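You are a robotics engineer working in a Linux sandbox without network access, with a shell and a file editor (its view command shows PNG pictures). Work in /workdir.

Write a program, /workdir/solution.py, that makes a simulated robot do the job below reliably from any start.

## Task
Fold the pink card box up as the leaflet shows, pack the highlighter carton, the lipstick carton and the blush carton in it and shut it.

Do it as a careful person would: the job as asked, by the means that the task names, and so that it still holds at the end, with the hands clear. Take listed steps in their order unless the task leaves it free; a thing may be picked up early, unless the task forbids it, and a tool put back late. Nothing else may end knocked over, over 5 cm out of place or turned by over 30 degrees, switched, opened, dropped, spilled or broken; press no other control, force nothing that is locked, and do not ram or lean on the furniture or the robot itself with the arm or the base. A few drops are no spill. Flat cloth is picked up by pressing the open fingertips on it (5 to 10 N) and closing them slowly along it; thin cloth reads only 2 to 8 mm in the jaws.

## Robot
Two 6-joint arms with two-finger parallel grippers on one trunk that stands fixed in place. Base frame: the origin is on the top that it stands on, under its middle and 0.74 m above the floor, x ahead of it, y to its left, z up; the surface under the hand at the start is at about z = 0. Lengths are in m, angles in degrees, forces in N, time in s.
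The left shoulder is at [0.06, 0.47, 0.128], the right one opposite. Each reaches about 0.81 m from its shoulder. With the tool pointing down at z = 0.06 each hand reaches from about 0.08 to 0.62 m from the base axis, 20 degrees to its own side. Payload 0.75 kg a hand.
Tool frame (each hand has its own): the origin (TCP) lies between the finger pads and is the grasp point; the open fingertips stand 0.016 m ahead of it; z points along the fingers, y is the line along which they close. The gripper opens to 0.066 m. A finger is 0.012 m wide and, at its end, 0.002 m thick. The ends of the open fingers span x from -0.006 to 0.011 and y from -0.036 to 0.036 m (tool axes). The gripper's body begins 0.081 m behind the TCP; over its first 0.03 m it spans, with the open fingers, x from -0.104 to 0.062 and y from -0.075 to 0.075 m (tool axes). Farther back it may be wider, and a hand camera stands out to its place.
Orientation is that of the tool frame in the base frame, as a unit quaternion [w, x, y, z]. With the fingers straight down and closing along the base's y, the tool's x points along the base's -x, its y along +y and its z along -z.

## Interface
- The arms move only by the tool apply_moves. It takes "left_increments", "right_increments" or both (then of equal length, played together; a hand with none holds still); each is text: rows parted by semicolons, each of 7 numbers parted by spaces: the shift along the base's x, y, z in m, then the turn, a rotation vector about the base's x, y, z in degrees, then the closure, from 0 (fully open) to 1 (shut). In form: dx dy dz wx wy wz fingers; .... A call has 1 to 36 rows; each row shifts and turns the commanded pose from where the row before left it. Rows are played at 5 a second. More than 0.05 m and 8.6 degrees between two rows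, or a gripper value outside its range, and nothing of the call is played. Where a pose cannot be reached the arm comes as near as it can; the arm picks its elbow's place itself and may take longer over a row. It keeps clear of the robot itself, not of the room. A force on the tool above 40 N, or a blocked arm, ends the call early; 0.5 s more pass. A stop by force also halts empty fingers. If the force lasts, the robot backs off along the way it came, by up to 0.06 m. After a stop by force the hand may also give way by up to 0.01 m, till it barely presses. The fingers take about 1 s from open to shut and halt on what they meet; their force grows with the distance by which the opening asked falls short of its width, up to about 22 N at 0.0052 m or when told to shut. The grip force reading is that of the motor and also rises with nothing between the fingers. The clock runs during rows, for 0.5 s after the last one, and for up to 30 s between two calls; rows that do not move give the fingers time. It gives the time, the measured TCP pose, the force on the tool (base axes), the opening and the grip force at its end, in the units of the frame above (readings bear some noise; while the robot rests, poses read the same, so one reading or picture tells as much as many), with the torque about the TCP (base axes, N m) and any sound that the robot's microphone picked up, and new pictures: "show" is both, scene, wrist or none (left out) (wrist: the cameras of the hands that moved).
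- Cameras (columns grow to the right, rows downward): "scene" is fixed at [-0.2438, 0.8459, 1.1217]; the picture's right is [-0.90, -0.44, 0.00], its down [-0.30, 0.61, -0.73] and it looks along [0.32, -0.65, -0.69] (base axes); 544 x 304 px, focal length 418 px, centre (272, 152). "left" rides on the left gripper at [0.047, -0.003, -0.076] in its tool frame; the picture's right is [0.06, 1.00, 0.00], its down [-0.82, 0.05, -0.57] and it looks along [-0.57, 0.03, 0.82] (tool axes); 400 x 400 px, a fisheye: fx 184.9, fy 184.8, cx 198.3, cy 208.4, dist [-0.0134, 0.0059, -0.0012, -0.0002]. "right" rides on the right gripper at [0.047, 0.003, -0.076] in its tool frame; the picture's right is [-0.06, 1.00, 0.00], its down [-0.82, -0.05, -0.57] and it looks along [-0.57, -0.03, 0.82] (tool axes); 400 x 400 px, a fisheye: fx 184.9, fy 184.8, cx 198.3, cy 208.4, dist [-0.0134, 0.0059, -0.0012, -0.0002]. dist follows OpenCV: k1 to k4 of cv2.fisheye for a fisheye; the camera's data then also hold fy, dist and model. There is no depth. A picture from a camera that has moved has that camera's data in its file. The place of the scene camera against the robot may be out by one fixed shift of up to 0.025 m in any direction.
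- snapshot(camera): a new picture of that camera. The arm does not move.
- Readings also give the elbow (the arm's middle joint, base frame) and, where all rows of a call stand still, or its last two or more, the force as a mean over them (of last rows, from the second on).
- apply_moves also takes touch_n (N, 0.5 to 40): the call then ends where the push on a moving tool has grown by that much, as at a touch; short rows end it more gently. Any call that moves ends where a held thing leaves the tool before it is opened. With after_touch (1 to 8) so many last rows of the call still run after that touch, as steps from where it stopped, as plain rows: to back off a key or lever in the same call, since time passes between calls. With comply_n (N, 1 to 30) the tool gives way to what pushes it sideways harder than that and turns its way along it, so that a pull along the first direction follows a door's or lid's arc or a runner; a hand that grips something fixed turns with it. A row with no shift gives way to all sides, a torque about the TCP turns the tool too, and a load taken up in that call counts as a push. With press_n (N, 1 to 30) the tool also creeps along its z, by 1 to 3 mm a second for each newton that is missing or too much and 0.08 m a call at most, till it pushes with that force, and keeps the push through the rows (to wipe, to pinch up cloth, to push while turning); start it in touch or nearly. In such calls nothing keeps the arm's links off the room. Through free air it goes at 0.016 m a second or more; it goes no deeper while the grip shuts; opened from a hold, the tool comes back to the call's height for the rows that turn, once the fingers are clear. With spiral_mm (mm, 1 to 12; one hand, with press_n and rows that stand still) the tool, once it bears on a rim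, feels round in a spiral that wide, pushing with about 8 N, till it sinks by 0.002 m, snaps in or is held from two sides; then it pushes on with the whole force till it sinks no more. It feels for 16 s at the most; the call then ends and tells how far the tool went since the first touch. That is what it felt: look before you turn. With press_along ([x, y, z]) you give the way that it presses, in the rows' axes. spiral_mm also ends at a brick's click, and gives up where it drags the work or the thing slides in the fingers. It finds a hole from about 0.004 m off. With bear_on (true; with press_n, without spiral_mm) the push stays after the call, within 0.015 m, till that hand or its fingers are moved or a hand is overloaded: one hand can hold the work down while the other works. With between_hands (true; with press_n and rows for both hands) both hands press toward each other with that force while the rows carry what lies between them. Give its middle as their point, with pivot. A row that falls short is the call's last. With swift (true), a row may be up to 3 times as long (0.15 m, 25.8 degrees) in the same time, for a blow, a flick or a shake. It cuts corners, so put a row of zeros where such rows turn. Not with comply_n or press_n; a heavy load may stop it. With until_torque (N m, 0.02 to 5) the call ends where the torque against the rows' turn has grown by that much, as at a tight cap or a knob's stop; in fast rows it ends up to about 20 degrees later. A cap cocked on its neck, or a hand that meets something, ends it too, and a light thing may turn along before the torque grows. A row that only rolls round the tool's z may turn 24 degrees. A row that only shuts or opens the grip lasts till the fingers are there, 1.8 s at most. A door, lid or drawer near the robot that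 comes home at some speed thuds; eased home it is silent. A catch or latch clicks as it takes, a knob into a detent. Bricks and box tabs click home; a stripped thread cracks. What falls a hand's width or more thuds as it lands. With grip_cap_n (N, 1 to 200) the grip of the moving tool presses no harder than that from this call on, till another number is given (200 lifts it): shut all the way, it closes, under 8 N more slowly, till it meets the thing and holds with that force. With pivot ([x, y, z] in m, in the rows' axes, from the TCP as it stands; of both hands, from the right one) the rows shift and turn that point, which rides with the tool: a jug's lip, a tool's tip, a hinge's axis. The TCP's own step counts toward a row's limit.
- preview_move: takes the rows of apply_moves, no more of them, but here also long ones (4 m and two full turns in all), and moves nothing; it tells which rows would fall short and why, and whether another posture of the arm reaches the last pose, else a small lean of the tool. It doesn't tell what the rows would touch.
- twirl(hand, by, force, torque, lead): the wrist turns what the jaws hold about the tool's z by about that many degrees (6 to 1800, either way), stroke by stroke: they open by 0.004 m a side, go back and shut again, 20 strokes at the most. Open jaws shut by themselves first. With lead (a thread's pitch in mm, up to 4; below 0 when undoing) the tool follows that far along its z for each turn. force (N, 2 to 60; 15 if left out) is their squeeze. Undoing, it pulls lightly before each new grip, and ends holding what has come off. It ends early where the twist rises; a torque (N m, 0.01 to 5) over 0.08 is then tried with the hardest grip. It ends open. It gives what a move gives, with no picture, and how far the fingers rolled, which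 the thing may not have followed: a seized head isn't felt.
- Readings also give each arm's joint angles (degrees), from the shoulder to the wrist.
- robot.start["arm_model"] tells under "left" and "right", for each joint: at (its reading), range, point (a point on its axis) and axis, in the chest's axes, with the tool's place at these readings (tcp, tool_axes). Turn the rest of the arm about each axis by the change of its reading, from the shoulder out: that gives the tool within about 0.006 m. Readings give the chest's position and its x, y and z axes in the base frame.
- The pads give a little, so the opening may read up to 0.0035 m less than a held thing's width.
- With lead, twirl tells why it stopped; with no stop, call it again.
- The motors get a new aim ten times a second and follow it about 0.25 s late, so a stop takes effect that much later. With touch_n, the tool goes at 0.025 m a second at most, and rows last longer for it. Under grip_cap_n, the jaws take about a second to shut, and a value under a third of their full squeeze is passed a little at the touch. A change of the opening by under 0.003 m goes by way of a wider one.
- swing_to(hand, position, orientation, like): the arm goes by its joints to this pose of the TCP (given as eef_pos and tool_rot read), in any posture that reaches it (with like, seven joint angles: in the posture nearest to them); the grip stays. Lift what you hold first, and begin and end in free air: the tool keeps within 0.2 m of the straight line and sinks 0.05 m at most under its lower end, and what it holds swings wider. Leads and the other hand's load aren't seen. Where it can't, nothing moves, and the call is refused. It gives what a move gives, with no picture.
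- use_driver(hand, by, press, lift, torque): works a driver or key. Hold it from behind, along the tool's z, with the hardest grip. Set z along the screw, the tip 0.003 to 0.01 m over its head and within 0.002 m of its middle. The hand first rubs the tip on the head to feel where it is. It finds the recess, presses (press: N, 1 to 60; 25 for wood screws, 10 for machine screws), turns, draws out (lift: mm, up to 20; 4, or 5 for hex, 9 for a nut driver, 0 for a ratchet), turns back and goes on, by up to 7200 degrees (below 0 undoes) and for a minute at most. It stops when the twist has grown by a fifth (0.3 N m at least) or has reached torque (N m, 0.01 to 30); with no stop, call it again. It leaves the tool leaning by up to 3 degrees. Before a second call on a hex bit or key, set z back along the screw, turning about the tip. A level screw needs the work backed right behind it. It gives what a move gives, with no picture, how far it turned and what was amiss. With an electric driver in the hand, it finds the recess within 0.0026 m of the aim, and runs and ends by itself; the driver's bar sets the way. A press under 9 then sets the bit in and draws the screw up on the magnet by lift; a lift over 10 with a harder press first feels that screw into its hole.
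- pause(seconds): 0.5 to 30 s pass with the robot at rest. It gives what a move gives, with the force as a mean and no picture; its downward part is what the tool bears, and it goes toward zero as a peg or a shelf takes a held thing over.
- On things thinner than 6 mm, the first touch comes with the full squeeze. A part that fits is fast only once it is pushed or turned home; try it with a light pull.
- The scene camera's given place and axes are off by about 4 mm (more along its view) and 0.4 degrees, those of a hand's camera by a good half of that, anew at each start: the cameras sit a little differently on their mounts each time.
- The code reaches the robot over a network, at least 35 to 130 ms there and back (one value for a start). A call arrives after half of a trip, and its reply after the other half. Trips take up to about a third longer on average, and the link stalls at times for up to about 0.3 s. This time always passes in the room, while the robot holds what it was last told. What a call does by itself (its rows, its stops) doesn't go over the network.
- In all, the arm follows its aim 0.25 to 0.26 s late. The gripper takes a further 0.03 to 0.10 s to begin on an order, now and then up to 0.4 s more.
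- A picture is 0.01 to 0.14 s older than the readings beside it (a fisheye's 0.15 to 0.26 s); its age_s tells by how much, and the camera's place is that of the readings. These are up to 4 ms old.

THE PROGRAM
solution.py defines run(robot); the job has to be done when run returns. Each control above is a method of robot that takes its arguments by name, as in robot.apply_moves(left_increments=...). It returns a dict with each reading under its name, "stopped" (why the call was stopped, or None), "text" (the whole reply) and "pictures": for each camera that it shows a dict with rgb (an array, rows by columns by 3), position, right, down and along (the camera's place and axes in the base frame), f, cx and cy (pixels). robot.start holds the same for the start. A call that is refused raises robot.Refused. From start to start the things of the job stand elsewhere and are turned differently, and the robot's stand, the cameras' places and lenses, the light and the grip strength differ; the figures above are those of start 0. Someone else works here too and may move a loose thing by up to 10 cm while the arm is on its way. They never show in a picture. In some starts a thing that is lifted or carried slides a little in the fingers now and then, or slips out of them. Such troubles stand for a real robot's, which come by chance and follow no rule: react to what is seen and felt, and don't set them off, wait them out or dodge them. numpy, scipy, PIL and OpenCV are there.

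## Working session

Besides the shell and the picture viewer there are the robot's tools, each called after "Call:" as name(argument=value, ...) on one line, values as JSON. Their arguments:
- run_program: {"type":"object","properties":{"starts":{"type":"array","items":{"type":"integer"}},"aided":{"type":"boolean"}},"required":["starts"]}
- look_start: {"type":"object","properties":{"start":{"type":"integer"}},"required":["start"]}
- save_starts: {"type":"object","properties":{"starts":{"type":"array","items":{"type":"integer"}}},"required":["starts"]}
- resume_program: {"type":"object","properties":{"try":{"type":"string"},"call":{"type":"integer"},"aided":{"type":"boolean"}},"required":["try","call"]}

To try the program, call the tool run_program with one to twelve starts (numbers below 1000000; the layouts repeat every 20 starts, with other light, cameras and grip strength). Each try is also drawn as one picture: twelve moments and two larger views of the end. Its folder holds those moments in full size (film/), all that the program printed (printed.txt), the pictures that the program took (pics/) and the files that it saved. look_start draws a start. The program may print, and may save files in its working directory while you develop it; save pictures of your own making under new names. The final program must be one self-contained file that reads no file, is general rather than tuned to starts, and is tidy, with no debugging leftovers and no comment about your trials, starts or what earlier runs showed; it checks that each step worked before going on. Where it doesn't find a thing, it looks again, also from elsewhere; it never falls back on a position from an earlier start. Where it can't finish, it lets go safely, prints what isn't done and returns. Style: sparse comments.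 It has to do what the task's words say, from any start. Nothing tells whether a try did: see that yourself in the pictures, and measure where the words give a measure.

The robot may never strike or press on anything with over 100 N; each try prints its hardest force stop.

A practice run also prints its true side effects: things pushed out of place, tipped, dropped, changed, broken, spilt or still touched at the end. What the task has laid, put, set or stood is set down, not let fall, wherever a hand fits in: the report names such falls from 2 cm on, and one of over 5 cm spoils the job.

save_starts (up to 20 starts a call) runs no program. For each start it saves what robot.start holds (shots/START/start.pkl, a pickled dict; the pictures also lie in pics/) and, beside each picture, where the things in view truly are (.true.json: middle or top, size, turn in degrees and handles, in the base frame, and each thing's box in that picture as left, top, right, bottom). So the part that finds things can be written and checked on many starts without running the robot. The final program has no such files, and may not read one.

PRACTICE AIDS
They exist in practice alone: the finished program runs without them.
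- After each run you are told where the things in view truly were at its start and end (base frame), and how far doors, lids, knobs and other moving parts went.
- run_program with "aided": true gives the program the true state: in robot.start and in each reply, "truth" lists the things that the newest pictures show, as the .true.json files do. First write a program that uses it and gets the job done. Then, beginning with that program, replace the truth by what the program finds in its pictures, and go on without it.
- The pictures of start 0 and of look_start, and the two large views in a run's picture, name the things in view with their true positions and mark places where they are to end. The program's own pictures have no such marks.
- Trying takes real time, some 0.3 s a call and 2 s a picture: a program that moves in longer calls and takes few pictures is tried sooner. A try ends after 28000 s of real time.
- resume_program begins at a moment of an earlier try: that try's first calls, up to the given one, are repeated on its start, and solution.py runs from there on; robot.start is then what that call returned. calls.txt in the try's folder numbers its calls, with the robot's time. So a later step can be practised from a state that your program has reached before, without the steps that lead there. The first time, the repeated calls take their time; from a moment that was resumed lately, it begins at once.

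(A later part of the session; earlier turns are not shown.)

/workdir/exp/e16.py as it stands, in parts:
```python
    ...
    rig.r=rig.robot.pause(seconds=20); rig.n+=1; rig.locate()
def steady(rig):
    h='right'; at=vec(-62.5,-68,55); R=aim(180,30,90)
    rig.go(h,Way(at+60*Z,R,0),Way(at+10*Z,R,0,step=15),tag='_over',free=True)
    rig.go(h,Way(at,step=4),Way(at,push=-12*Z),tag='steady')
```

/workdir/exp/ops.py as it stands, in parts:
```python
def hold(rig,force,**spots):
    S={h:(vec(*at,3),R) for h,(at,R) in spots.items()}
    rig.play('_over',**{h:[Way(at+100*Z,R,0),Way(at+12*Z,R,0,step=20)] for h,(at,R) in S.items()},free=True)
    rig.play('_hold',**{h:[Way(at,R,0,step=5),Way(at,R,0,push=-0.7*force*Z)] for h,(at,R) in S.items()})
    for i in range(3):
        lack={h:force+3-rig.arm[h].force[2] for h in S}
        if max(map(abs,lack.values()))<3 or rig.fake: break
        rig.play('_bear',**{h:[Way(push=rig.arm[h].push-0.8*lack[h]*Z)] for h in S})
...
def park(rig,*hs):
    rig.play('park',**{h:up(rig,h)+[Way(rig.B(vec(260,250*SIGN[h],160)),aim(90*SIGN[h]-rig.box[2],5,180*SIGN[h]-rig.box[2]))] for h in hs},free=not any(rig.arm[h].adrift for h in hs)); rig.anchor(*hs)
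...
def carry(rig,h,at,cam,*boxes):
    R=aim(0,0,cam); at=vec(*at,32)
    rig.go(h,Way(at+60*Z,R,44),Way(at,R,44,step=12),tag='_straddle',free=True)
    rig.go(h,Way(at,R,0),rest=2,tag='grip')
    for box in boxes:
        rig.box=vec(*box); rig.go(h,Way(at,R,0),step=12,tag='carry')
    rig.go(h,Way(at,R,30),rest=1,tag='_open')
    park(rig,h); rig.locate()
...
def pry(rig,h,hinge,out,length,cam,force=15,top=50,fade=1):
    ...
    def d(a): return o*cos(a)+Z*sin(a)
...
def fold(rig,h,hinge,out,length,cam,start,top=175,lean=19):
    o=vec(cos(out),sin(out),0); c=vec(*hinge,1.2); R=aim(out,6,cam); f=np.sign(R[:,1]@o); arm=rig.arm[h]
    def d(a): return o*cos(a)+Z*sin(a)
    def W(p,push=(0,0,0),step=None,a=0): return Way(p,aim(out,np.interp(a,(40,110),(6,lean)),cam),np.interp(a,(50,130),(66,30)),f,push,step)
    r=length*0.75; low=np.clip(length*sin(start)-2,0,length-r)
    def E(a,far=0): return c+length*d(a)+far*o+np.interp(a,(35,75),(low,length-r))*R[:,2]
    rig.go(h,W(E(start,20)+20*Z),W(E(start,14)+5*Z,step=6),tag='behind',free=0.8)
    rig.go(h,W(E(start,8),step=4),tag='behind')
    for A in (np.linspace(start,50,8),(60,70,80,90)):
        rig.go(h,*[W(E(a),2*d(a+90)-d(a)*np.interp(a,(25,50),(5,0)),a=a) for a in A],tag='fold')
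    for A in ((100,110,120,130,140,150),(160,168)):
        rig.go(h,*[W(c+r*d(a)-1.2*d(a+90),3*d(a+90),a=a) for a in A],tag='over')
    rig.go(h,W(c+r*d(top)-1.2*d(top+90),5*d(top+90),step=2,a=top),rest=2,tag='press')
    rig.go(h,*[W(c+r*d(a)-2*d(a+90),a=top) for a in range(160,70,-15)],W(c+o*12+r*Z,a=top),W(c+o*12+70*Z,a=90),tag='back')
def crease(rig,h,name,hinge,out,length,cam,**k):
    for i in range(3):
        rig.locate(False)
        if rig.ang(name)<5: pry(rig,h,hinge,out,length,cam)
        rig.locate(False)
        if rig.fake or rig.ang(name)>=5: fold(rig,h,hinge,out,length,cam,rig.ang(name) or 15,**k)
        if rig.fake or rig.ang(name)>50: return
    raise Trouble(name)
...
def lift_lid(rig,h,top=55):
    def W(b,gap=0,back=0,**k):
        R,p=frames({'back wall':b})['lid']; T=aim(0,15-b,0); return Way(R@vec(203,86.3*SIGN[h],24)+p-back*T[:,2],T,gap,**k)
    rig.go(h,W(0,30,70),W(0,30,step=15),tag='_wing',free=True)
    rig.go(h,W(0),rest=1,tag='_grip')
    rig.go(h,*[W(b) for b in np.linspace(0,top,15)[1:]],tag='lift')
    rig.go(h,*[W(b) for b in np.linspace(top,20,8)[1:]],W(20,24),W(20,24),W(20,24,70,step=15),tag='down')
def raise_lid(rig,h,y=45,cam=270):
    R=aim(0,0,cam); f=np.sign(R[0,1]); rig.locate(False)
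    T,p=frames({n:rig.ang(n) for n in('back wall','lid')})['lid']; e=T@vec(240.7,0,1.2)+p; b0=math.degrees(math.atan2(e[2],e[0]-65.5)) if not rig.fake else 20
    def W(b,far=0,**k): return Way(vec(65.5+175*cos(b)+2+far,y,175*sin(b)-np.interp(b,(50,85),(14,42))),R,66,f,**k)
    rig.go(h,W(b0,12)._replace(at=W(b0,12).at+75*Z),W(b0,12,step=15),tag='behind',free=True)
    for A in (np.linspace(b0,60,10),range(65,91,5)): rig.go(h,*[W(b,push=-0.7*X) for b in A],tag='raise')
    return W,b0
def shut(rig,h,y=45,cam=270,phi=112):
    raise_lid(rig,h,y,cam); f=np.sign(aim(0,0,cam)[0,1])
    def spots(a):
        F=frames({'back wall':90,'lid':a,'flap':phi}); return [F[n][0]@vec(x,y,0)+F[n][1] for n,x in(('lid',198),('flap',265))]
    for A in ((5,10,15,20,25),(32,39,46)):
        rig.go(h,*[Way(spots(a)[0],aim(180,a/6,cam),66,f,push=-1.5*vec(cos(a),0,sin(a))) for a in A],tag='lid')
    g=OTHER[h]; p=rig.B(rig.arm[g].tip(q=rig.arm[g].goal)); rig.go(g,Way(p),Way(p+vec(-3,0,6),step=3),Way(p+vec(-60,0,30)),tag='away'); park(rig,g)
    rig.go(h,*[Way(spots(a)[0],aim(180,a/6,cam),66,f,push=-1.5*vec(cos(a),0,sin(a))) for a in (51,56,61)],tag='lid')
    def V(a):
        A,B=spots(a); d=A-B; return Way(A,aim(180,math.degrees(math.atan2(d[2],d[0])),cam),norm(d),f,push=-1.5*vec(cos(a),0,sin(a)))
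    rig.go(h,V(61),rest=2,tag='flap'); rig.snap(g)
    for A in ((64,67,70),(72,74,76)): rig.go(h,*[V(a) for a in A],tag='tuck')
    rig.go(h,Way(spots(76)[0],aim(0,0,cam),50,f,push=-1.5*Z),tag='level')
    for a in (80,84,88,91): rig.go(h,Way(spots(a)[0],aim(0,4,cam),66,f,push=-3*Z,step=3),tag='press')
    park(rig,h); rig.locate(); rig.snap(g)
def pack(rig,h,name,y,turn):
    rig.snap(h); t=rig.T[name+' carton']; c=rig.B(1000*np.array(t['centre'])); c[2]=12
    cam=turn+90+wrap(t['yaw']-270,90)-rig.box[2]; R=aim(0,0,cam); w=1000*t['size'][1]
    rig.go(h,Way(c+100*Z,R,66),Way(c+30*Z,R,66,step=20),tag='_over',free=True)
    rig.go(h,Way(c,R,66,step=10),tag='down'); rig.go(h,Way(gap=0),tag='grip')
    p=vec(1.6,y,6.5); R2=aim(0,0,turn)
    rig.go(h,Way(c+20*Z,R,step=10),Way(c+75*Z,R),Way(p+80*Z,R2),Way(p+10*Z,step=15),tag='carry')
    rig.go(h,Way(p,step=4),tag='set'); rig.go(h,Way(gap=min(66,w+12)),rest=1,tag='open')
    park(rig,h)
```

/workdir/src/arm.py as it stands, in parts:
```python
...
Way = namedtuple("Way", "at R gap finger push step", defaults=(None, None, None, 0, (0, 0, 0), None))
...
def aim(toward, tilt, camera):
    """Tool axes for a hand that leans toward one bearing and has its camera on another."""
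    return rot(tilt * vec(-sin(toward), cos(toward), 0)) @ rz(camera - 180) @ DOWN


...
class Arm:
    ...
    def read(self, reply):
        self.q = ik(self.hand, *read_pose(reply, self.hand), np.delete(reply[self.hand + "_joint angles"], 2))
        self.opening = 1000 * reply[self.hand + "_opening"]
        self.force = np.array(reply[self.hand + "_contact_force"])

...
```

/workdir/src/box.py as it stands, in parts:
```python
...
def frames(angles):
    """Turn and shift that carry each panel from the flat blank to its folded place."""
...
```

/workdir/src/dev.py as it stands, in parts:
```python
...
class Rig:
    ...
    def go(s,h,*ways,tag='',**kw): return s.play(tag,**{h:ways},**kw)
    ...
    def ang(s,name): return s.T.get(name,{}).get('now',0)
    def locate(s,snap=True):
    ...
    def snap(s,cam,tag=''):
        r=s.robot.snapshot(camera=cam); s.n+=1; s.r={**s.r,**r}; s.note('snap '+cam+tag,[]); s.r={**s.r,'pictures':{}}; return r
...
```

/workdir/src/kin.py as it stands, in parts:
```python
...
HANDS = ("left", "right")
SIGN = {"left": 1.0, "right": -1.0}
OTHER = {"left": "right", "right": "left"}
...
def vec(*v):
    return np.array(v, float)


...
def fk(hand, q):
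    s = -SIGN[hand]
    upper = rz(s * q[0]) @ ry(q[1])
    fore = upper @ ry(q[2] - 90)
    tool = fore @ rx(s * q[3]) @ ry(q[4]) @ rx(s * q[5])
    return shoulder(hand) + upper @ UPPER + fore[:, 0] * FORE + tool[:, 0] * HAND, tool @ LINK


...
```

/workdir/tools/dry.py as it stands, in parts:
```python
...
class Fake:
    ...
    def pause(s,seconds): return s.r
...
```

Call:
resume_program(try="026_start2", call=144, aided=true)

```text
start 2: the program ran to its end; ended at 745 s after 182 calls; force stops 0; side effects: none; picture: runs/027_start2/film.png
truly, at the start (base frame, m): pink card box middle [0.192, -0.033, 0.001], turned -98.0 degrees; highlighter carton middle [0.066, -0.263, 0.017], turned -83.0 degrees; pink card box inside top [0.194, -0.034, 0.003], turned -98.0 degrees; lipstick carton middle [0.154, -0.261, 0.019], turned -94.0 degrees; blush carton middle [0.242, -0.259, 0.017], turned -97.0 degrees; white wash cloth middle [0.305, -0.442, 0.019], its own corners [[0.378, -0.394, 0.003], [0.371, -0.505, 0.003], [0.236, -0.401, 0.003], [0.378, -0.367, 0.013]], 36% lying open; lilac tray middle [0.44, -0.705, 0.018], turned -90.0 degrees; pink card box right lid wing middle [0.358, -0.165, 0.001], turned to 0.0 degrees (shut 90.0, open 0.0); narrow work board middle [0.154, -0.261, 0.004], turned -89.0 degrees; pink card box right back ear middle [0.266, -0.162, 0.001], turned to 0.0 degrees (shut 90.0, open 0.0); white tray middle [0.125, -0.662, 0.018], turned -90.0 degrees
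truly, at the end (base frame, m): pink card box middle [0.226, -0.116, 0.001], turned 0.0 degrees; highlighter carton middle [0.181, -0.113, 0.012], turned -90.0 degrees; pink card box inside top [0.226, -0.115, 0.003], turned 0.0 degrees; lipstick carton middle [0.231, -0.112, 0.014], turned -89.0 degrees; blush carton middle [0.277, -0.109, 0.012], turned -88.0 degrees; pink card box wall top middle [0.226, -0.179, 0.054], turned to 94.8 degrees (shut 90.0, open 0.0); pink card box front wall middle [0.226, -0.182, 0.028], turned to 89.5 degrees (shut 90.0, open 0.0); pink card box inner wall middle [0.226, -0.176, 0.027], turned to 84.4 degrees (shut 90.0, open 0.0); pink card box lid flap middle [0.227, 0.071, 0.11], turned to 92.0 degrees (shut 90.0, open 0.0); pink card box left front ear middle [0.164, -0.179, 0.027], turned to 89.6 degrees (shut 90.0, open 0.0); pink card box right side middle [0.317, -0.117, 0.028], turned to 89.7 degrees (shut 90.0, open 0.0); narrow work board middle [0.154, -0.261, 0.004], turned -89.0 degrees; pink card box left side middle [0.135, -0.116, 0.028], turned to 90.2 degrees (shut 90.0, open 0.0); pink card box lid middle [0.227, 0.045, 0.051], turned to 38.3 degrees (shut 90.0, open 0.0); pink card box right lid wing middle [0.313, 0.032, 0.067], turned to 93.0 degrees (shut 90.0, open 0.0); white wash cloth middle [0.305, -0.442, 0.019], its own corners [[0.378, -0.394, 0.003], [0.371, -0.505, 0.003], [0.236, -0.401, 0.003], [0.378, -0.367, 0.013]], 36% lying open
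truly, parts that move: pink card box right lid wing turns from 90 (shut) to 0 (open) degrees: 0 at the start, 0 to 172 on the way, 93 at the end; pink card box right back ear turns from 90 (shut) to 0 (open) degrees: 0 at the start, -40.7 to 161.9 on the way, 85.3 at the end; pink card box inner wall turns from 90 (shut) to 0 (open) degrees: 45.9 at the start, 45.9 to 98.5 on the way, 84.4 at the end; pink card box front wall turns from 90 (shut) to 0 (open) degrees: 88.7 at the start, 88.7 to 90.6 on the way, 89.5 at the end; pink card box wall top turns from 90 (shut) to 0 (open) degrees: 98.1 at the start, 80.7 to 98.3 on the way, 94.8 at the end; pink card box left side turns from 90 (shut) to 0 (open) degrees: 90.4 at the start, 90.2 to 90.7 on the way, 90.2 at the end; pink card box left back ear turns from 90 (shut) to 0 (open) degrees: 86.1 at the start, 85.9 to 102.6 on the way, 85.9 at the end; pink card box right side turns from 90 (shut) to 0 (open) degrees: 90.3 at the start, 88.8 to 90.3 on the way, 89.7 at the end
```

```bash
cd /workdir; ./pr 0 200 | grep -v -e ' behind ' -e ' over ' -e ' fold '
```

```text
runs/027_start2
#144 start |l[26 90 28] e[0.1 -0.3 0. ] F[1 0 0] o1.4 |r[-56 -25 114] e[6.9 -3. 3.7] F[0 0 -4]  
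#146 park |l[190 65 164] e[-0.2 -1.4 4.3] F[-2 -3 0] |r[-281 -88 170] e[5.1 -1. 10. ] F[6 -2 0]  
#147 swing |l[193 66 160] e[3.5 -0.8 0.2] F[-2 -5 1]  
#148 swing |r[-286 -88 161] e[-0.2 -0.6 1. ] F[2 -1 2]  
#152 clamp |r[-63 44 28] e[-0.1 -1.1 -1.8] F[-4 -2 8] o7.0  
#155 ear |l[87 -50 32] e[0.3 0.6 -2.6] F[-4 -6 -1] o1.4  pink(267 51 1 73/0) rbe=59
#156 ear |l[16 -77 33] e[-1.2 4. -1.8] F[7 12 -3] o1.4  pink(268 52 2 73/1) rbe=162 rs=89
#157 out |l[71 -46 93] e[4.4 -2.3 -1.6] F[0 1 -5]  pink(268 52 1 73/0) rbe=81
#159 park |l[189 64 160] e[2. -0.8 0.3] F[-2 -4 0] |r[-289 -83 159] e[1.5 -1. -1. ] F[6 -3 1]  
#162 grip |l[0 90 33] e[0.4 -1.1 0.6] F[-1 -1 5] o1.4  
#163 carry |l[1 89 34] e[1.1 -1.7 1.8] F[10 4 -1] o1.4  pink(272 -61 4 84/0)
#165 park |l[310 40 160] e[1. -2.4 0.4] F[-4 -5 1]  
#174 push |l[284.2 -20.5 0.8] e[1.5 -0.5 0.4] F[20 3 2]  
#175 lift |l[283 -20 11] e[2.3 -0.5 -2. ] F[12 -2 -5]  lf=13
#176 lift |l[253 -7 30] e[-14.8 12.7 -2.9] F[2 3 -2]  lf=-0
#177 off |l[293 -21 13] e[1.3 -0.6 -1.2] F[-5 -5 -2]  
#182 push |l[284.8 -21.4 0.7] e[2.1 -1.4 2.1] F[21 3 6]  
#183 lift |l[284 -22 8] e[3.4 -1.5 -2.8] F[14 -3 -5]  lf=9
#184 lift |l[253 -7 28] e[-14.6 12.7 -2.6] F[4 3 -1]  lf=0
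#185 off |l[293 -19 11] e[1.4 1. -1.5] F[-5 -4 -2]  
#190 push |l[284.7 -20.4 0.7] e[2. -0.4 0.3] F[19 2 0]  
#191 lift |l[284 -20 10] e[3. -0.4 -2.8] F[15 -3 -4]  lf=12
#192 lift |l[251 -6 29] e[-16.6 13.8 -3.2] F[2 3 -1]  lf=8
#193 off |l[293 -20 13] e[0.7 0.2 -1.1] F[-4 -5 -2]  
#200 press |l[206.7 -21.1 7.7] e[-0.5 -1.1 2.4] F[6 4 17]  lf=172
#201 back |l[253 -19 72] e[0.6 0.7 0.4] F[0 0 -3]  lf=94
#202 park |l[311 44 160] e[0.3 0.5 0.3] F[-3 -4 1] |r[-186 -10 159] e[1.6 -1.7 -0.7] F[4 -2 0]  
#205 grip |l[1 92 29] e[1.3 0.8 -3.2] F[3 1 2] o1.4  pink(270 -63 1 84/0)
#206 carry |l[1 89 29] e[0.5 -1.6 -3. ] F[-5 -6 -2] o1.4  pink(211 -22 1 55/0)
#207 carry |l[1 89 30] e[1.1 -2.1 -1.5] F[-2 -7 -2] o1.4  pink(180 -2 3 25/0)
#208 carry |l[2 92 30] e[1.9 0.6 -1.7] F[1 -6 -2] o1.4  pink(172 9 2 0/0)
#210 park |l[90 243 159] e[2. 0.9 -1.2] F[4 -4 0]  
#222 push |l[201.2 131.1 0.4] e[1.2 1.7 2.1] F[-5 19 4]  
#223 lift |l[201.6 130.4 4.3] e[1.6 2.8 -6.4] F[3 14 -5]  llw=5
#224 lift |l[201 124 24] e[1.2 9.8 -6.7] F[-7 21 6]  llw=32
#225 off |l[200 139 9] e[0.4 0.7 -2.6] F[6 -6 -2]  pink(173 9 1 -1/0) llw=13
#232 press |l[202. 53.1 7.7] e[2. -0.9 0. ] F[0 1 4]  llw=172
#233 back |l[201 100 68] e[0.8 0.9 -3.5] F[-1 1 -3]  llw=92
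#234 park |l[84 243 159] e[-0.3 1.1 -1. ] F[4 -4 2] |r[91 -259 158] e[1.2 -0.5 -1.9] F[3 4 1]  pink(173 10 1 0/0)
#244 push |r[201.3 -131.6 0.5] e[1.3 -2.2 1.2] F[-4 -23 5]  
#245 lift |r[201.9 -131.2 4.5] e[1.9 -3.7 -7.2] F[2 -14 -4]  rlw=6
#246 lift |r[202 -125 23] e[2.1 -10.4 -8.4] F[-8 -23 5]  rlw=32
#247 off |r[200.2 -139.8 7.6] e[0.2 -1.2 -5.5] F[6 7 -2]  rlw=12
#254 press |r[201.7 -55.8 7.2] e[1.7 -1.9 -0.5] F[-1 -2 8]  rlw=172
#255 back |r[200 -101 66] e[-0.5 -1.9 -5.2] F[-1 -1 -4]  rlw=93
#256 park |l[88 241 161] e[2. 0.5 1.4] F[4 -3 1] |r[86 -263 160] e[-0.6 -3. 0.3] F[4 4 1]  
#259 grip |l[-1 92 30] e[-1.3 0.6 -2.2] F[0 1 2] o1.4  
#260 carry |l[0 92 30] e[-0.4 0.5 -2.3] F[-2 -6 -2] o1.4  pink(184 15 1 24/0)
#261 carry |l[1 91 30] e[0.6 0.5 -1.6] F[4 5 -1] o1.4  pink(215 21 3 55/0)
#262 carry |l[1 92 32] e[0.8 0.9 -0. ] F[6 3 0] o1.4  pink(240 21 4 80/1)
#264 park |l[230 19 161] e[-0.1 -1.5 1.4] F[-4 -5 1]  
#267 steady |r[-61 -66 56] e[1.2 2.1 0.7] F[-1 0 17]  wt=86 iw=93
#270 lift |l[128 89 125] e[2.3 2.3 -1.8] F[11 4 -4] o1.4  pink(239 19 8 81/4) llw=88 wt=92 fw=91 iw=87 l=36 lfe=91 rbe=82 bw=23
#271 down |l[180 87 140] e[-1. 0.9 0.1] F[0 0 -3]  pink(241 21 3 80/2) fw=90 llw=90 lfe=90 l=11
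#273 raise |l[154 48 128] e[-1. 3. -1.1] F[5 2 -3]  l=13 bw=5
#274 raise |l[68 48 133] e[0.6 2.5 -0.3] F[7 3 -3]  
#275 back |l[230 45 162] e[2. -0.2 -2. ] F[0 0 -3]  pink(241 21 2 80/0) lf=93
#276 park |l[229 21 160] e[0.1 -0.3 -0.3] F[-3 -5 1] |r[-264 -65 159] e[-0.9 0.8 -0.8] F[4 -3 0]  
#278 snap right  
#280 down |r[-293 34 11] e[-0.1 -0.6 -1.4] F[0 0 2]  
#281 grip |r[-294 34 9] e[-0.9 -0.5 -3.1] F[1 0 2] o23.0  
#282 carry |r[3 -5 19] e[1.3 -1.8 2.2] F[0 0 3] o23.0  lips(246 23 29 -11/1)
#283 set |r[2 -5 9] e[0. -1.6 2.7] F[2 0 2] o23.0  lips(245 22 19 -11/1)
#284 open |r[1.5 -4.5 7.7] e[-0.1 -1.5 1.2] F[1 0 2]  lips(245 22 14 -10/0)
#285 park |r[-263 -68 161] e[-0.3 -1. 0.8] F[5 -2 1]  
#286 snap right  
#288 down |r[-311 120 10] e[-0. -0.6 -1.6] F[1 0 3]  
#289 grip |r[-311 120 10] e[-0.3 -0.6 -2. ] F[-1 0 6] o54.9  
#290 carry |r[2 44 18] e[0.2 -1.9 1.2] F[1 -1 2] o54.9  high(197 31 20 -11/2)
#291 set |r[2 44 11] e[0.9 -1.9 4. ] F[0 -1 9] o54.9  high(197 31 12 -11/2)
#292 open |r[2.7 44.1 7.8] e[1.1 -1.9 1.3] F[1 0 5]  high(197 31 12 -11/0)
#293 park |r[-262 -67 160] e[0.9 0.4 -0.5] F[4 -3 0]  
#294 snap right  
#296 down |r[-275 -51 11] e[0.6 0.2 -0.6] F[1 -2 2]  
#297 grip |r[-275 -52 10] e[0.5 -0.2 -1.7] F[0 0 5] o49.0  
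#298 carry |r[2 -51 20] e[0.2 -1.8 3.4] F[0 0 3] o49.0  blus(290 14 26 -10/0)
#299 set |r[2 -51 9] e[0. -1.8 2.7] F[1 -1 2] o49.0  blus(289 14 16 -10/0)
#300 open |r[0.8 -50.3 7.1] e[-0.8 -1.3 0.6] F[1 0 2]  blus(289 14 12 -10/0)
#301 park |r[-264 -70 160] e[-0.4 -2.1 -0.4] F[4 -2 0]  
#304 steady |r[-61 -67 55] e[1. 0.7 -0. ] F[-1 0 18]  
#306 raise |l[156 46 128] e[1.1 0.7 -1.5] F[5 2 -2]  l=49 bw=21
#307 raise |l[72 51 133] e[4.1 5.9 0.3] F[13 7 2]  blus(287 13 12 -8/0) lips(243 19 14 -8/0) high(194 27 12 -9/0) pink(239 18 2 82/0) fw=91 l=85 lbe=93 rbe=95
#308 lid |l[31 61 130] e[-1.6 15.8 3.4] F[14 10 6]  blus(271 0 12 11/0) lips(227 -9 14 11/0) high(179 -18 12 10/0) pink(224 -10 1 100/0) wt=94 iw=85 lbe=103 rbe=99 lfe=91
#309 lid |l[8 48 111] e[-0.7 3.2 0.9] F[9 4 -1]  blus(286 -48 11 16/0) lips(243 -60 13 16/0) high(195 -74 11 16/0) pink(240 -63 1 106/0) l=81 llw=91 fw=90 rbe=86 lbe=87 bw=15
#310 away |r[-122 -70 83] e[0.3 -1.6 -1.6] F[5 -4 -1]  blus(288 -55 12 16/0) lips(245 -67 14 16/0) high(197 -81 12 16/0) pink(242 -70 1 106/0) l=78 lfe=90
#311 park |r[-263 -69 161] e[0.3 -1.8 1.4] F[2 -1 -4]  
#312 lid |l[-3 49 94] e[0.4 4.5 0.7] F[11 4 -1]  blus(288 -56 12 17/0) lips(245 -69 14 17/0) high(197 -84 12 17/0) pink(243 -72 1 107/0) l=83
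#313 flap |l[-3 48 89] e[0.9 3.1 -4.4] F[-9 -4 0]  blus(279 -105 12 0/0) lips(233 -107 14 -1/0) high(183 -106 12 -2/0) pink(228 -110 1 88/0) l=68 lf=95 bw=14 rbe=85
#314 snap right  
#315 tuck |l[-8 48 83] e[1. 2.6 0.3] F[10 3 -2]  l=75 lf=94
#316 tuck |l[-11 48 76] e[0.9 2.7 1.1] F[10 4 -2]  l=79
#317 level |l[-10 47 72] e[1.9 1.7 -2.8] F[-8 -3 0]  l=68
#318 press |l[-11 47 64] e[2.2 1.8 -4.8] F[-8 -5 0]  
#319 press |l[-12 46 61] e[2.1 1.3 -2.6] F[0 0 2]  
#320 press |l[-13 46 56] e[1.6 1. -1.7] F[-1 -1 2]  
#321 press |l[-12 47 52] e[2.3 1.5 -2.4] F[-1 -1 2]  l=67
#322 park |l[229 23 161] e[0.5 0.4 1.3] F[-2 -5 0]  blus(277 -109 12 2/0) lips(231 -112 14 1/0) high(181 -113 12 0/0) pink(226 -116 1 90/0) lf=92 l=38
#324 snap right  
t=744
```

View /workdir/runs/027_start2/film.png

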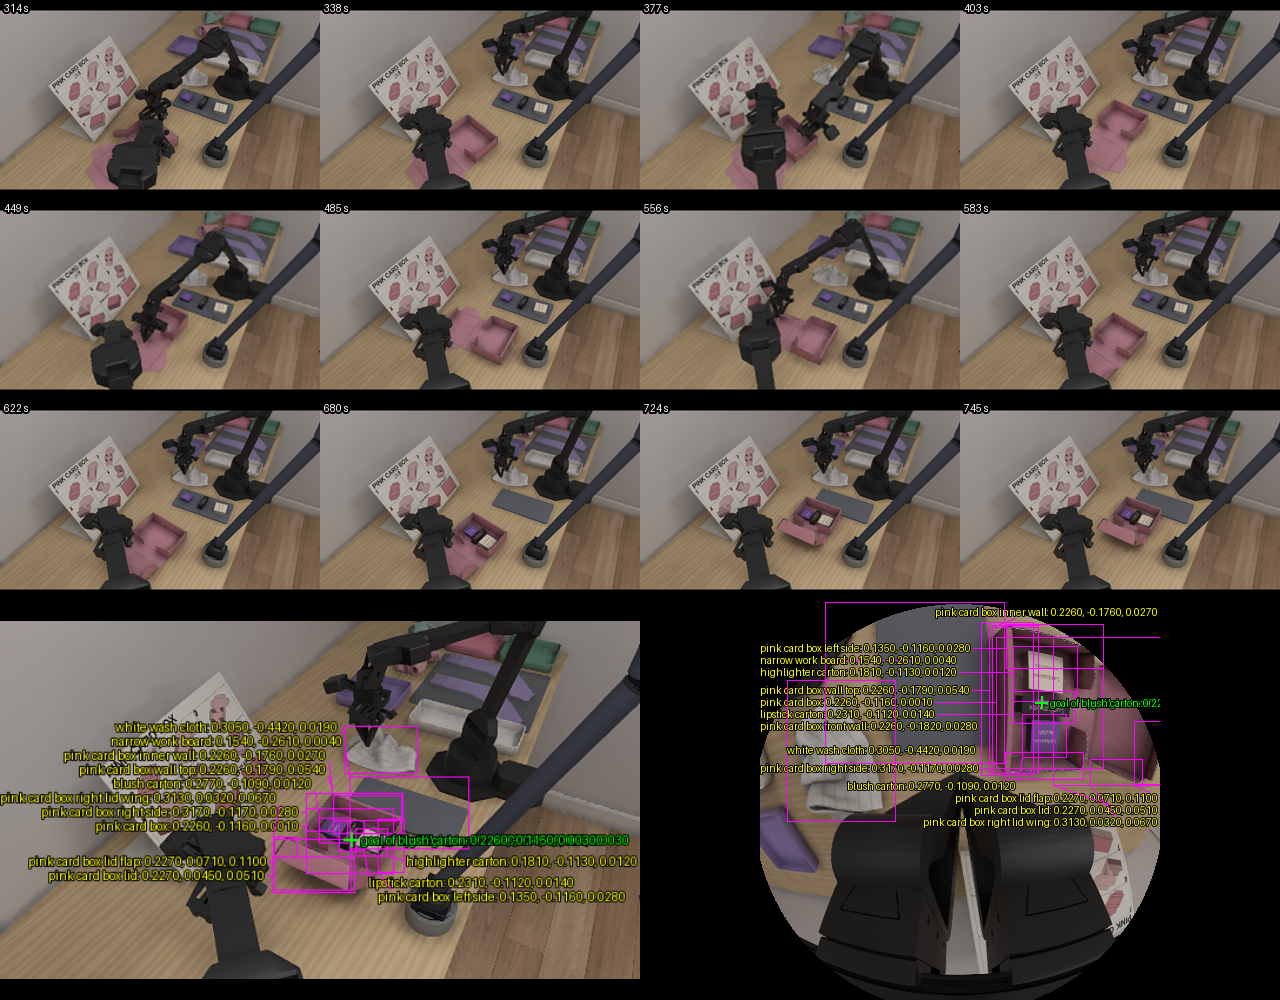

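```bash
cd /workdir
cat > exp/e17.py <<'E'
def main(rig):
    rig.locate()
    hold(rig,15,right=((8,-45),aim(180,20,14)))
    lift_lid(rig,'left'); rig.snap('left')
    W,b0=raise_lid(rig,'left')
    rig.go('left',*[W(b) for b in range(82,29,-8)],W(34,15),W(34,15)._replace(at=W(34,15).at+80*Z),tag='back')
    park(rig,*HANDS); rig.locate()
    pack(rig,'right','lipstick',-3,180)
    pack(rig,'right','highlighter',46,90)
    pack(rig,'right','blush',-49,90)
    rig.locate(); rig.snap('right'); steady(rig)
    shut(rig,'left')
    rig.r=rig.robot.pause(seconds=20); rig.n+=1; rig.locate()
E
sed -n '/^def steady/,$p' exp/e16.py >> exp/ops.py
sed -i "s/frames({'back wall':b})\['lid'\]; T=aim(0,15-b,0)/frames({'back wall':b*1.1,'lid':-b*.1})['lid']; T=aim(0,15-b,0)/" exp/ops.py
./mk 027:264 ops e17; python3 tools/dry.py 027:264
```

```text
t=721
```

Call:
resume_program(try="027_start2", call=264, aided=true)

```text
start 2: the program ran to its end; ended at 749 s after 65 calls; force stops 0; side effects: none; picture: runs/028_start2/film.png
truly, at the start (base frame, m): pink card box middle [0.192, -0.033, 0.001], turned -98.0 degrees; highlighter carton middle [0.066, -0.263, 0.017], turned -83.0 degrees; pink card box inside top [0.194, -0.034, 0.003], turned -98.0 degrees; lipstick carton middle [0.154, -0.261, 0.019], turned -94.0 degrees; blush carton middle [0.242, -0.259, 0.017], turned -97.0 degrees; white wash cloth middle [0.305, -0.442, 0.019], its own corners [[0.378, -0.394, 0.003], [0.371, -0.505, 0.003], [0.236, -0.401, 0.003], [0.378, -0.367, 0.013]], 36% lying open; lilac tray middle [0.44, -0.705, 0.018], turned -90.0 degrees; pink card box right lid wing middle [0.358, -0.165, 0.001], turned to 0.0 degrees (shut 90.0, open 0.0); narrow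 work board middle [0.154, -0.261, 0.004], turned -89.0 degrees; pink card box right back ear middle [0.266, -0.162, 0.001], turned to 0.0 degrees (shut 90.0, open 0.0); white tray middle [0.125, -0.662, 0.018], turned -90.0 degrees
truly, at the end (base frame, m): pink card box middle [0.358, 0.113, 0.001], turned 52.0 degrees; highlighter carton middle [0.328, 0.077, 0.012], turned -39.0 degrees; pink card box inside top [0.357, 0.114, 0.003], turned 52.0 degrees; lipstick carton middle [0.356, 0.112, 0.014], turned -42.0 degrees; blush carton middle [0.387, 0.148, 0.012], turned -41.0 degrees; pink card box lid flap middle [0.273, 0.179, 0.155], turned to 95.2 degrees (shut 90.0, open 0.0); pink card box right lid wing middle [0.332, 0.242, 0.1], turned to 92.7 degrees (shut 90.0, open 0.0); pink card box lid middle [0.264, 0.185, 0.093], turned to 42.9 degrees (shut 90.0, open 0.0); pink card box left lid wing middle [0.226, 0.105, 0.1], turned to 89.8 degrees (shut 90.0, open 0.0); pink card box right back ear middle [0.345, 0.202, 0.028], turned to 85.7 degrees (shut 90.0, open 0.0); pink card box back wall middle [0.289, 0.166, 0.017], turned to 36.9 degrees (shut 90.0, open 0.0); narrow work board middle [0.154, -0.261, 0.004], turned -89.0 degrees; pink card box left back ear middle [0.269, 0.103, 0.027], turned to 86.6 degrees (shut 90.0, open 0.0); pink card box right side middle [0.414, 0.185, 0.028], turned to 89.3 degrees (shut 90.0, open 0.0); white wash cloth middle [0.305, -0.442, 0.019], its own corners [[0.378, -0.394, 0.003], [0.371, -0.505, 0.003], [0.236, -0.401, 0.003], [0.378, -0.367, 0.013]], 36% lying open; pink card box wall top middle [0.408, 0.074, 0.054], turned to 84.7 degrees (shut 90.0, open 0.0)
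truly, parts that move: pink card box right lid wing turns from 90 (shut) to 0 (open) degrees: 0 at the start, 0 to 172 on the way, 92.7 at the end; pink card box right back ear turns from 90 (shut) to 0 (open) degrees: 0 at the start, -40.7 to 161.9 on the way, 85.7 at the end; pink card box left side turns from 90 (shut) to 0 (open) degrees: 90.5 at the start, 90.1 to 90.5 on the way, 90.1 at the end; pink card box left back ear turns from 90 (shut) to 0 (open) degrees: 86.1 at the start, 85.9 to 90 on the way, 86.6 at the end; pink card box wall top turns from 90 (shut) to 0 (open) degrees: 83.5 at the start, 83.5 to 84.7 on the way, 84.7 at the end; pink card box left front ear turns from 90 (shut) to 0 (open) degrees: 89.6 at the start, 89.6 to 89.6 on the way, 89.6 at the end; pink card box inner wall turns from 90 (shut) to 0 (open) degrees: 95.7 at the start, 94.4 to 96.5 on the way, 94.4 at the end; pink card box front wall turns from 90 (shut) to 0 (open) degrees: 89.5 at the start, 89.5 to 89.8 on the way, 89.5 at the end
```

```bash
cd /workdir; ./pr 0 200 | grep -v -e ' behind ' -e ' over ' -e ' fold ' -e ' grip ' -e ' set ' -e 'carry' 
```

```text
runs/028_start2
#264 start |l[230 19 161] e[-0.2 -1.4 1.4] F[-3 -5 1] |r[-267 -66 160] e[-4.6 0.6 0.2] F[2 -2 0]  
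#271 lift |l[120 88 129] e[-1.4 1.5 -0.5] F[9 4 -3] o1.4  rbe=87 bw=57 l=3 lbe=88
#272 down |l[179 87 142] e[-1.2 0.5 1.3] F[1 0 -3]  rbe=86 bw=18 lbe=86
#273 snap left  l=-0
#275 raise |l[154 46 128] e[-1.3 0.6 -1.1] F[6 4 -2] o63.6  l=10 bw=53 lbe=88
#276 raise |l[66 47 133] e[-1.7 2. 0.3] F[7 3 -1] o63.6  rbe=89 bw=85 lbe=89
#277 back |l[228 45 164] e[0.1 -0.3 0.4] F[0 1 -3] o63.6  rbe=86 bw=32 lbe=86 l=0
#278 park |l[228 20 161] e[-0.7 -1. 1.2] F[-3 -4 1] o63.6 |r[-264 -69 158] e[-1.1 -0.6 -2. ] F[4 -3 1]  
#280 snap right  
#282 down |r[-293 35 11] e[-0.1 0.1 -0.9] F[0 0 3]  
#286 open |r[1.4 -2.7 6.2] e[-0.2 0.3 -0.3] F[0 0 2]  lips(242 22 14 -10/0)
#287 park |r[-264 -67 162] e[-0.8 0.5 1.9] F[5 -2 0]  
#288 snap right  
#290 down |r[-311 123 10] e[-0.7 1.3 -2.2] F[1 1 3]  
#294 open |r[1.1 44.8 7.2] e[-0.5 -1.2 0.7] F[2 0 2]  high(197 30 12 -10/0)
#295 park |r[-265 -67 159] e[-1.6 -0.1 -1. ] F[5 -2 0]  
#296 snap right  
#298 down |r[-275 -50 11] e[0.8 0.7 -0.9] F[0 0 3]  
#302 open |r[1.4 -48.2 6.5] e[-0.2 0.8 -0. ] F[0 0 2]  blus(288 15 12 -10/0)
#303 park |r[-263 -68 159] e[0.2 -1.2 -0.6] F[4 -2 1]  
#305 snap right  
#307 steady |r[-62 -66 56] e[0.4 1.5 0.6] F[0 0 18]  
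#309 raise |l[155 47 130] e[-0.5 1.7 0.1] F[5 3 -2] o63.6  l=4 lbe=88 bw=57 rbe=87
#310 raise |l[69 47 133] e[1.2 2.4 -0.1] F[7 3 -1] o63.6  l=7 lbe=89 bw=86
#311 lid |l[33 48 127] e[0.3 2.6 -0. ] F[9 4 -2] o63.8  l=24 rbe=90
#312 lid |l[10 48 110] e[0.5 2.8 -0.2] F[9 3 -1] o63.8  l=45
#313 away |r[-122 -68 84] e[0.5 -0.1 -0.9] F[5 -2 -2]  bw=90
#314 park |r[-264 -66 161] e[-0.8 1.5 1.3] F[0 0 -5]  
#315 lid |l[-3 47 94] e[0.1 1.8 0.1] F[9 5 -1] o63.6  l=60
#316 flap |l[-6 47 92] e[-2.1 2.3 -1.5] F[-10 -4 2]  blus(287 12 12 -8/0) lips(240 19 14 -8/0) high(195 25 12 -9/0) pink(239 18 1 82/0) lf=112 l=65 bw=86
#317 snap right  
#318 tuck |l[-10 48 85] e[-1.1 2.5 2.6] F[8 4 0]  l=70
#319 tuck |l[-13 47 76] e[-1.6 2.5 1.6] F[11 4 -1]  l=77
#320 level |l[-12 46 72] e[-0.2 1.4 -2.4] F[-10 -4 1]  lips(240 19 14 -9/0) pink(238 18 1 81/0) lf=97 bw=89
#321 press |l[-12 46 64] e[0.9 0.6 -4.9] F[-8 -3 0]  pink(239 18 1 82/0) l=82 bw=90
#322 press |l[-13 45 61] e[1. 0.5 -2.4] F[1 0 3]  lips(240 19 14 -8/0) lf=95 l=84
#323 press |l[-13 45 57] e[1. 0.3 -1.5] F[0 0 4]  l=88
#324 press |l[-13 45 54] e[0.9 -0.1 -0.4] F[-1 -1 5]  l=91
#325 park |l[229 21 160] e[0.1 0.7 -0.2] F[-3 -5 1]  blus(387 148 12 49/0) lips(356 112 14 48/0) high(328 77 12 51/0) pink(358 113 1 142/0) l=43 rbe=86 bw=37 lbe=87
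#327 snap right  
t=748
```

```bash
cd /workdir
python3 - <<'E'
s=open('exp/ops.py').read()
s=s.replace('''    for A in ((100,110,120,130,140,150),(160,168)):
        rig.go(h,*[W(c+r*d(a)-1.2*d(a+90),3*d(a+90),a=a) for a in A],tag='over')
''','''    if top<110:
        rig.go(h,W(c+r*d(top)-1.2*d(top+90),2*d(top+90),a=top),tag='press')
        rig.go(h,W(c+r*d(80)),W(c+r*d(60)+5*Z),W(c+o*30+70*Z),tag='back'); return
    for A in ((100,110,120,130,140,150),(160,168)):
        rig.go(h,*[W(c+r*d(a)-1.2*d(a+90),3*d(a+90),a=a) for a in A],tag='over')
''')
s=s.replace("def crease(rig,h,name,hinge,out,length,cam,**k):","def crease(rig,h,name,hinge,out,length,cam,force=15,**k):").replace("if rig.ang(name)<5: pry(rig,h,hinge,out,length,cam)","if rig.ang(name)<5: pry(rig,h,hinge,out,length,cam,force)")
s=s.replace("(50,85),(14,42)","(50,85),(14,20)").replace("W(b0,12)","W(b0,30)").replace("W(b0,12,step","W(b0,30,step").replace("W(b,push=-0.7*X)","W(b,push=-0.7*X,step=12)")
a=s.index('def shut'); b=s.index('def pack')
s=s[:a]+'''def shut(rig,h,y=48,cam=270,phi=102):
    raise_lid(rig,h,y,cam); f=np.sign(aim(0,0,cam)[0,1]); g=OTHER[h]
    def spot(x,lid,flap=0,bw=90,off=0):
        R,p=frames({'back wall':bw,'lid':lid+90-bw,'flap':flap})['lid' if x<240.7 else 'flap']; return R@vec(x,y,-off)+p,R[:,2]
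    def A(l,tilt,gap=66,x=220,F=1,**k): p,n=spot(x,l,**k); return Way(p,aim(0,tilt,cam),gap,f,push=F*n)
    def B(l,fl,tilt,gap,bw=86): p,n=spot(266,l,fl,bw); return Way(p,aim(0,tilt,cam),gap,-f,push=n*(fl-40)/18,step=6)
    for L in ((5,10,15,20,25),(30,35,40)): rig.go(h,*[A(l,l*0.75) for l in L],tag='lid')
    rig.go(h,A(42,30,44),rest=1,tag='reach')
    rig.go(h,B(42,49,16,44,89),tag='land')
    for k in ((46,60,11,46,88),(50,72,2,50),(55,85,-5,52),(60,96,-10,52),(63,phi,-12,52),(68,phi,-12,52),(74,phi,-12,52)): rig.go(h,B(*k),tag='flap')
    rig.go(h,A(76,-6,60,193,bw=86),A(77,0,66,193,bw=86),tag='level')
    for l in (80,84,88,92): rig.go(h,A(l,4,66,193,4,bw=88)._replace(step=3),tag='press')
    rig.go(h,A(92,4,66,193,0,bw=88,off=12)._replace(step=3),tag='ease')
    rig.go(h,A(90,4,66,193,0,bw=88,off=120),tag='ease')
    park(rig,*HANDS); rig.locate(); rig.snap(g)
'''+s[b:]
a=s.index('def steady')
s=s[:a]+'''def steady(rig):
    h='right'; at=vec(-65,-57,56); R=aim(180,35,0)
    rig.go(h,Way(at+60*Z,R,44),Way(at+10*Z,step=15),tag='_over',free=True)
    rig.go(h,Way(at,step=4),Way(at,push=-14*Z),tag='steady')
'''
open('exp/ops.py','w').write(s)
E
cat > exp/e18.py <<'E'
def view(rig,h,x=60):
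    s=SIGN[h]; cam=90*s if abs(rig.box[2])<45 else 90
    rig.go(h,Way(vec(x,-30*np.sign(cam),170),aim(90*s-rig.box[2],10,cam),66),rest=2,tag='_view',show='wrist'); park(rig,h)
def main(rig):
    rig.locate()
    carry(rig,'left',(0,91),0,(285,-64,95)); view(rig,'left')
    hold(rig,25,right=((145,25),aim(180,22,14)))
    crease(rig,'left','lid flap',(240.7,35),0,45,90,18,top=100)
    park(rig,*HANDS); rig.locate()
    carry(rig,'left',(0,91),180,(210,-20,55),(180,0,25),(160,8,0)); view(rig,'left')
    for h in HANDS:
        s=SIGN[h]
        hold(rig,22,**{OTHER[h]:((185,-38*s),aim(-90*s,18,115*s))})
        crease(rig,h,h+' lid wing',(200,87.2*s),90*s,45.2,180,top=171)
        park(rig,*HANDS); rig.locate()
    view(rig,'right')
    carry(rig,'left',(0,91),180,(185,15,25),(215,20,55),(240,20,80)); view(rig,'left')
    hold(rig,15,right=((8,-45),aim(180,20,14)))
    lift_lid(rig,'left')
    W,b0=raise_lid(rig,'left')
    rig.go('left',*[W(b) for b in range(82,29,-8)],W(34,25),W(34,25)._replace(at=W(34,25).at+80*Z),tag='back')
    park(rig,*HANDS); rig.locate()
    pack(rig,'right','lipstick',-3,180)
    pack(rig,'right','highlighter',46,90)
    pack(rig,'right','blush',-49,90); view(rig,'right',0)
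    rig.locate(); steady(rig)
    shut(rig,'left')
    rig.r=rig.robot.pause(seconds=20); rig.n+=1; rig.locate(); view(rig,'right',0)
E
./mk 027:159 ops e18; python3 tools/dry.py 027:159
```

```text
#165 park |l[315 -2 160] ['44 -12 114 3 75 47; JUMP 15 NEAR 15 l_d405 r_rail '] 
#172 feel |l[290.5 35. 2.8] ['56 5 126 3 43 63; NEAR 24 l_rail r_fish '] 
#173 feel |l[288.8 35. 1. ] ['56 6 126 3 43 63; NEAR 23 l_rail r_fish '] 
#174 push |l[282.7 35. 1. ] ['57 6 125 3 43 64; NEAR 17 l_rail r_fish '] 
#175 lift |l[281 35 13] ['57 5 123 3 46 64; NEAR 16 l_rail r_fish '] 
#176 lift |l[268 35 33] ['58 5 119 2 50 65; NEAR 13 l_rail r_fish '] 
#177 off |l[292 35 15] ['56 3 125 3 46 63; NEAR 13 l_rail r_fish '] 
#180 fold |l[269 35 25] ['57 4 122 5 46 63; NEAR 15 l_rail r_fish '] 
#181 fold |l[240 35 35] ['57 2 123 10 41 58; NEAR 19 l_rail r_fish '] 
#182 press |l[236 35 35] ['56 1 124 12 38 56; NEAR 24 l_fb r_fish '] 
#183 back |l[271 35 71] ['58 0 117 3 57 65; NEAR 1 l_fb r_fish '] 
#211 over |l[200 54 9] ['49 29 88 16 48 43; NEAR 22 l_rail r_fish '] 
#212 press |l[200. 53.9 7.7] ['49 29 88 16 48 43; NEAR 21 l_rail r_fish '] 
#213 back |l[200 99 71] ['47 21 88 12 59 46; NEAR 23 l_rail r_fish '] 
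#230 over |r[200 -54 9] ['51 31 84 14 49 39; NEAR 22 l_fish r_rail '] 
#231 press |r[200. -53.9 7.7] ['51 31 84 14 48 39; NEAR 21 l_fish r_rail '] 
#232 back |r[200 -99 71] ['49 23 84 10 60 41; NEAR 23 l_fish r_rail '] 
#298 flap |l[-48 48 93] ['76 33 63 -3 92 -109; NEAR 21 l_rail r_rail '] 
#299 flap |l[-48 48 85] ['76 35 61 -4 94 -108; NEAR 15 l_rail r_rail '] 
#300 flap |l[-50 48 75] ['76 36 62 -4 92 -108; NEAR 14 l_rail r_rail '] 
#301 flap |l[-51 48 63] ['77 37 63 -4 91 -108; NEAR 14 l_rail r_rail '] 
#302 level |l[-3 48 72] ['75 29 74 0 76 -110; NEAR 12 l_fa r_rail '] 
#303 press |l[-6 48 68] ['74 27 78 1 70 -111; NEAR 13 l_fa r_rail '] 
#304 press |l[-7 48 63] ['74 28 78 1 70 -111; NEAR 14 l_fa r_rail '] 
#305 press |l[-7 48 58] ['74 28 78 1 69 -111; NEAR 14 l_fa r_rail '] 
#306 press |l[-7 48 53] ['74 28 79 1 68 -111; NEAR 14 l_rail r_rail '] 
#307 ease |l[-8 48 65] ['74 28 77 1 70 -111; NEAR 13 l_fa r_rail '] 
#308 ease |l[-7 48 175] ['74 25 60 1 90 -110; NEAR 19 l_fa r_rail '] 
t=729
```

```bash
cd /workdir && python3 - <<'E'
s=open('exp/ops.py').read()
s=s.replace("W(c+r*d(80)),W(c+r*d(60)+5*Z),W(c+o*30+70*Z)","W(c+r*d(75),a=top),W(c+r*d(45)+18*o,a=top,step=12),W(c+o*45+70*Z,a=top)")
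open('exp/ops.py','w').write(s)
E
sed -i 's/(145,25)/(139,25)/' exp/e18.py; ./mk 027:159 ops e18; python3 tools/dry.py 027:159 | grep -v 'NEAR [12][0-9]'
```

```text
t=729
```

Call:
resume_program(try="027_start2", call=159, aided=true)

```text
start 2: the program ran to its end; ended at 455 s after 36 calls; force stops 0; side effects: none; picture: runs/029_start2/film.png
truly, at the start (base frame, m): pink card box middle [0.192, -0.033, 0.001], turned -98.0 degrees; highlighter carton middle [0.066, -0.263, 0.017], turned -83.0 degrees; pink card box inside top [0.194, -0.034, 0.003], turned -98.0 degrees; lipstick carton middle [0.154, -0.261, 0.019], turned -94.0 degrees; blush carton middle [0.242, -0.259, 0.017], turned -97.0 degrees; white wash cloth middle [0.305, -0.442, 0.019], its own corners [[0.378, -0.394, 0.003], [0.371, -0.505, 0.003], [0.236, -0.401, 0.003], [0.378, -0.367, 0.013]], 36% lying open; lilac tray middle [0.44, -0.705, 0.018], turned -90.0 degrees; pink card box right lid wing middle [0.358, -0.165, 0.001], turned to 0.0 degrees (shut 90.0, open 0.0); narrow work board middle [0.154, -0.261, 0.004], turned -89.0 degrees; pink card box right back ear middle [0.266, -0.162, 0.001], turned to 0.0 degrees (shut 90.0, open 0.0); white tray middle [0.125, -0.662, 0.018], turned -90.0 degrees
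truly, at the end (base frame, m): pink card box middle [0.288, -0.063, 0.001], turned 5.0 degrees; highlighter carton middle [0.066, -0.263, 0.017], turned -83.0 degrees; pink card box inside top [0.288, -0.062, 0.003], turned 5.0 degrees; lipstick carton middle [0.154, -0.261, 0.019], turned -94.0 degrees; blush carton middle [0.242, -0.259, 0.017], turned -97.0 degrees; pink card box lid flap middle [0.264, 0.19, 0.018], turned to 51.3 degrees (shut 90.0, open 0.0); pink card box wall top middle [0.294, -0.126, 0.054], turned to 84.4 degrees (shut 90.0, open 0.0); pink card box front wall middle [0.295, -0.129, 0.028], turned to 89.5 degrees (shut 90.0, open 0.0); pink card box inner wall middle [0.294, -0.123, 0.028], turned to 94.7 degrees (shut 90.0, open 0.0); narrow work board middle [0.154, -0.261, 0.004], turned -89.0 degrees; pink card box lid middle [0.271, 0.116, 0.001], turned to 0.0 degrees (shut 90.0, open 0.0); pink card box right lid wing middle [0.377, 0.129, 0.001], turned to 0.4 degrees (shut 90.0, open 0.0); pink card box left side middle [0.198, -0.072, 0.028], turned to 90.4 degrees (shut 90.0, open 0.0); pink card box left lid wing middle [0.165, 0.108, 0.001], turned to 0.6 degrees (shut 90.0, open 0.0); white wash cloth middle [0.305, -0.442, 0.019], its own corners [[0.378, -0.394, 0.003], [0.371, -0.505, 0.003], [0.236, -0.401, 0.003], [0.378, -0.367, 0.013]], 36% lying open; pink card box right side middle [0.379, -0.054, 0.028], turned to 89.6 degrees (shut 90.0, open 0.0)
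truly, parts that move: pink card box right lid wing turns from 90 (shut) to 0 (open) degrees: 0 at the start, 0 to 0.4 on the way, 0.4 at the end; pink card box right back ear turns from 90 (shut) to 0 (open) degrees: 0 at the start, -40.7 to 161.9 on the way, 80.6 at the end; pink card box left side turns from 90 (shut) to 0 (open) degrees: 90.5 at the start, 90.4 to 90.5 on the way, 90.4 at the end; pink card box left back ear turns from 90 (shut) to 0 (open) degrees: 86.1 at the start, 86 to 86.1 on the way, 86 at the end; pink card box wall top turns from 90 (shut) to 0 (open) degrees: 83.5 at the start, 83.5 to 84.4 on the way, 84.4 at the end; pink card box left front ear turns from 90 (shut) to 0 (open) degrees: 89.6 at the start, 89.6 to 89.6 on the way, 89.6 at the end; pink card box inner wall turns from 90 (shut) to 0 (open) degrees: 95.7 at the start, 94.7 to 96.5 on the way, 94.7 at the end; pink card box front wall turns from 90 (shut) to 0 (open) degrees: 89.5 at the start, 89.5 to 89.8 on the way, 89.5 at the end
```

```bash
cd /workdir; ./pr 0 200 | grep -v -e ' behind ' -e ' over ' -e ' grip ' -e ' set ' -e 'carry' -e ' down |r' -e ' open '
```

```text
runs/029_start2
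#159 start |l[189 64 161] e[2. -0.8 0.5] F[-2 -4 0] |r[-289 -83 159] e[1.7 -0.8 -1.1] F[5 -3 1]  
#165 park |l[315 -5 161] e[0.3 -2.6 0.9] F[-4 -3 1]  
#168 park |l[317 -3 162] e[1. -0.6 1.6] F[-4 -3 1]  
#178 push |l[284.5 33.7 0.5] e[1.8 -1.3 0.8] F[21 0 5]  
#179 lift |l[284 34 9] e[3. -1.1 -3.4] F[16 -2 -5]  pink(288 -64 1 96/0) lf=10
#180 lift |l[261 44 28] e[-6.6 9.2 -3.6] F[5 2 0]  
#181 off |l[293 34 13] e[0.8 -0.7 -0.6] F[-5 -2 -2]  
#184 fold |l[273 35 26] e[3.7 0.1 -1.8] F[6 1 -2]  lf=44
#185 fold |l[240 34 35] e[0.5 -0.8 -0.4] F[-4 -2 -1]  lf=91
#186 press |l[236 34 35] e[0. -0.8 0.6] F[-4 -3 0]  lf=99
#187 back |l[286 33 73] e[-0. -1.5 1.7] F[0 -1 -4]  lf=48
#190 fold |l[264 35 25] e[-4.2 -0.3 0.2] F[-2 -1 0]  lf=54
#191 fold |l[241 34 34] e[1.5 -0.6 -0.6] F[-3 -2 1]  lf=90
#192 press |l[236 34 34] e[0.4 -0.6 -0.7] F[-4 -3 0]  lf=98
#193 back |l[288 35 71] e[2.3 -0.1 -0.2] F[-1 0 -5]  lf=51
#194 park |l[315 -5 159] e[-0.2 -2.3 -1.1] F[1 2 -2] |r[-182 46 160] e[0.3 0.4 0.1] F[4 -4 0]  pink(288 -63 1 95/0)
TROUBLE the left hand cannot reach [197. -72.  92.]
t=455
```

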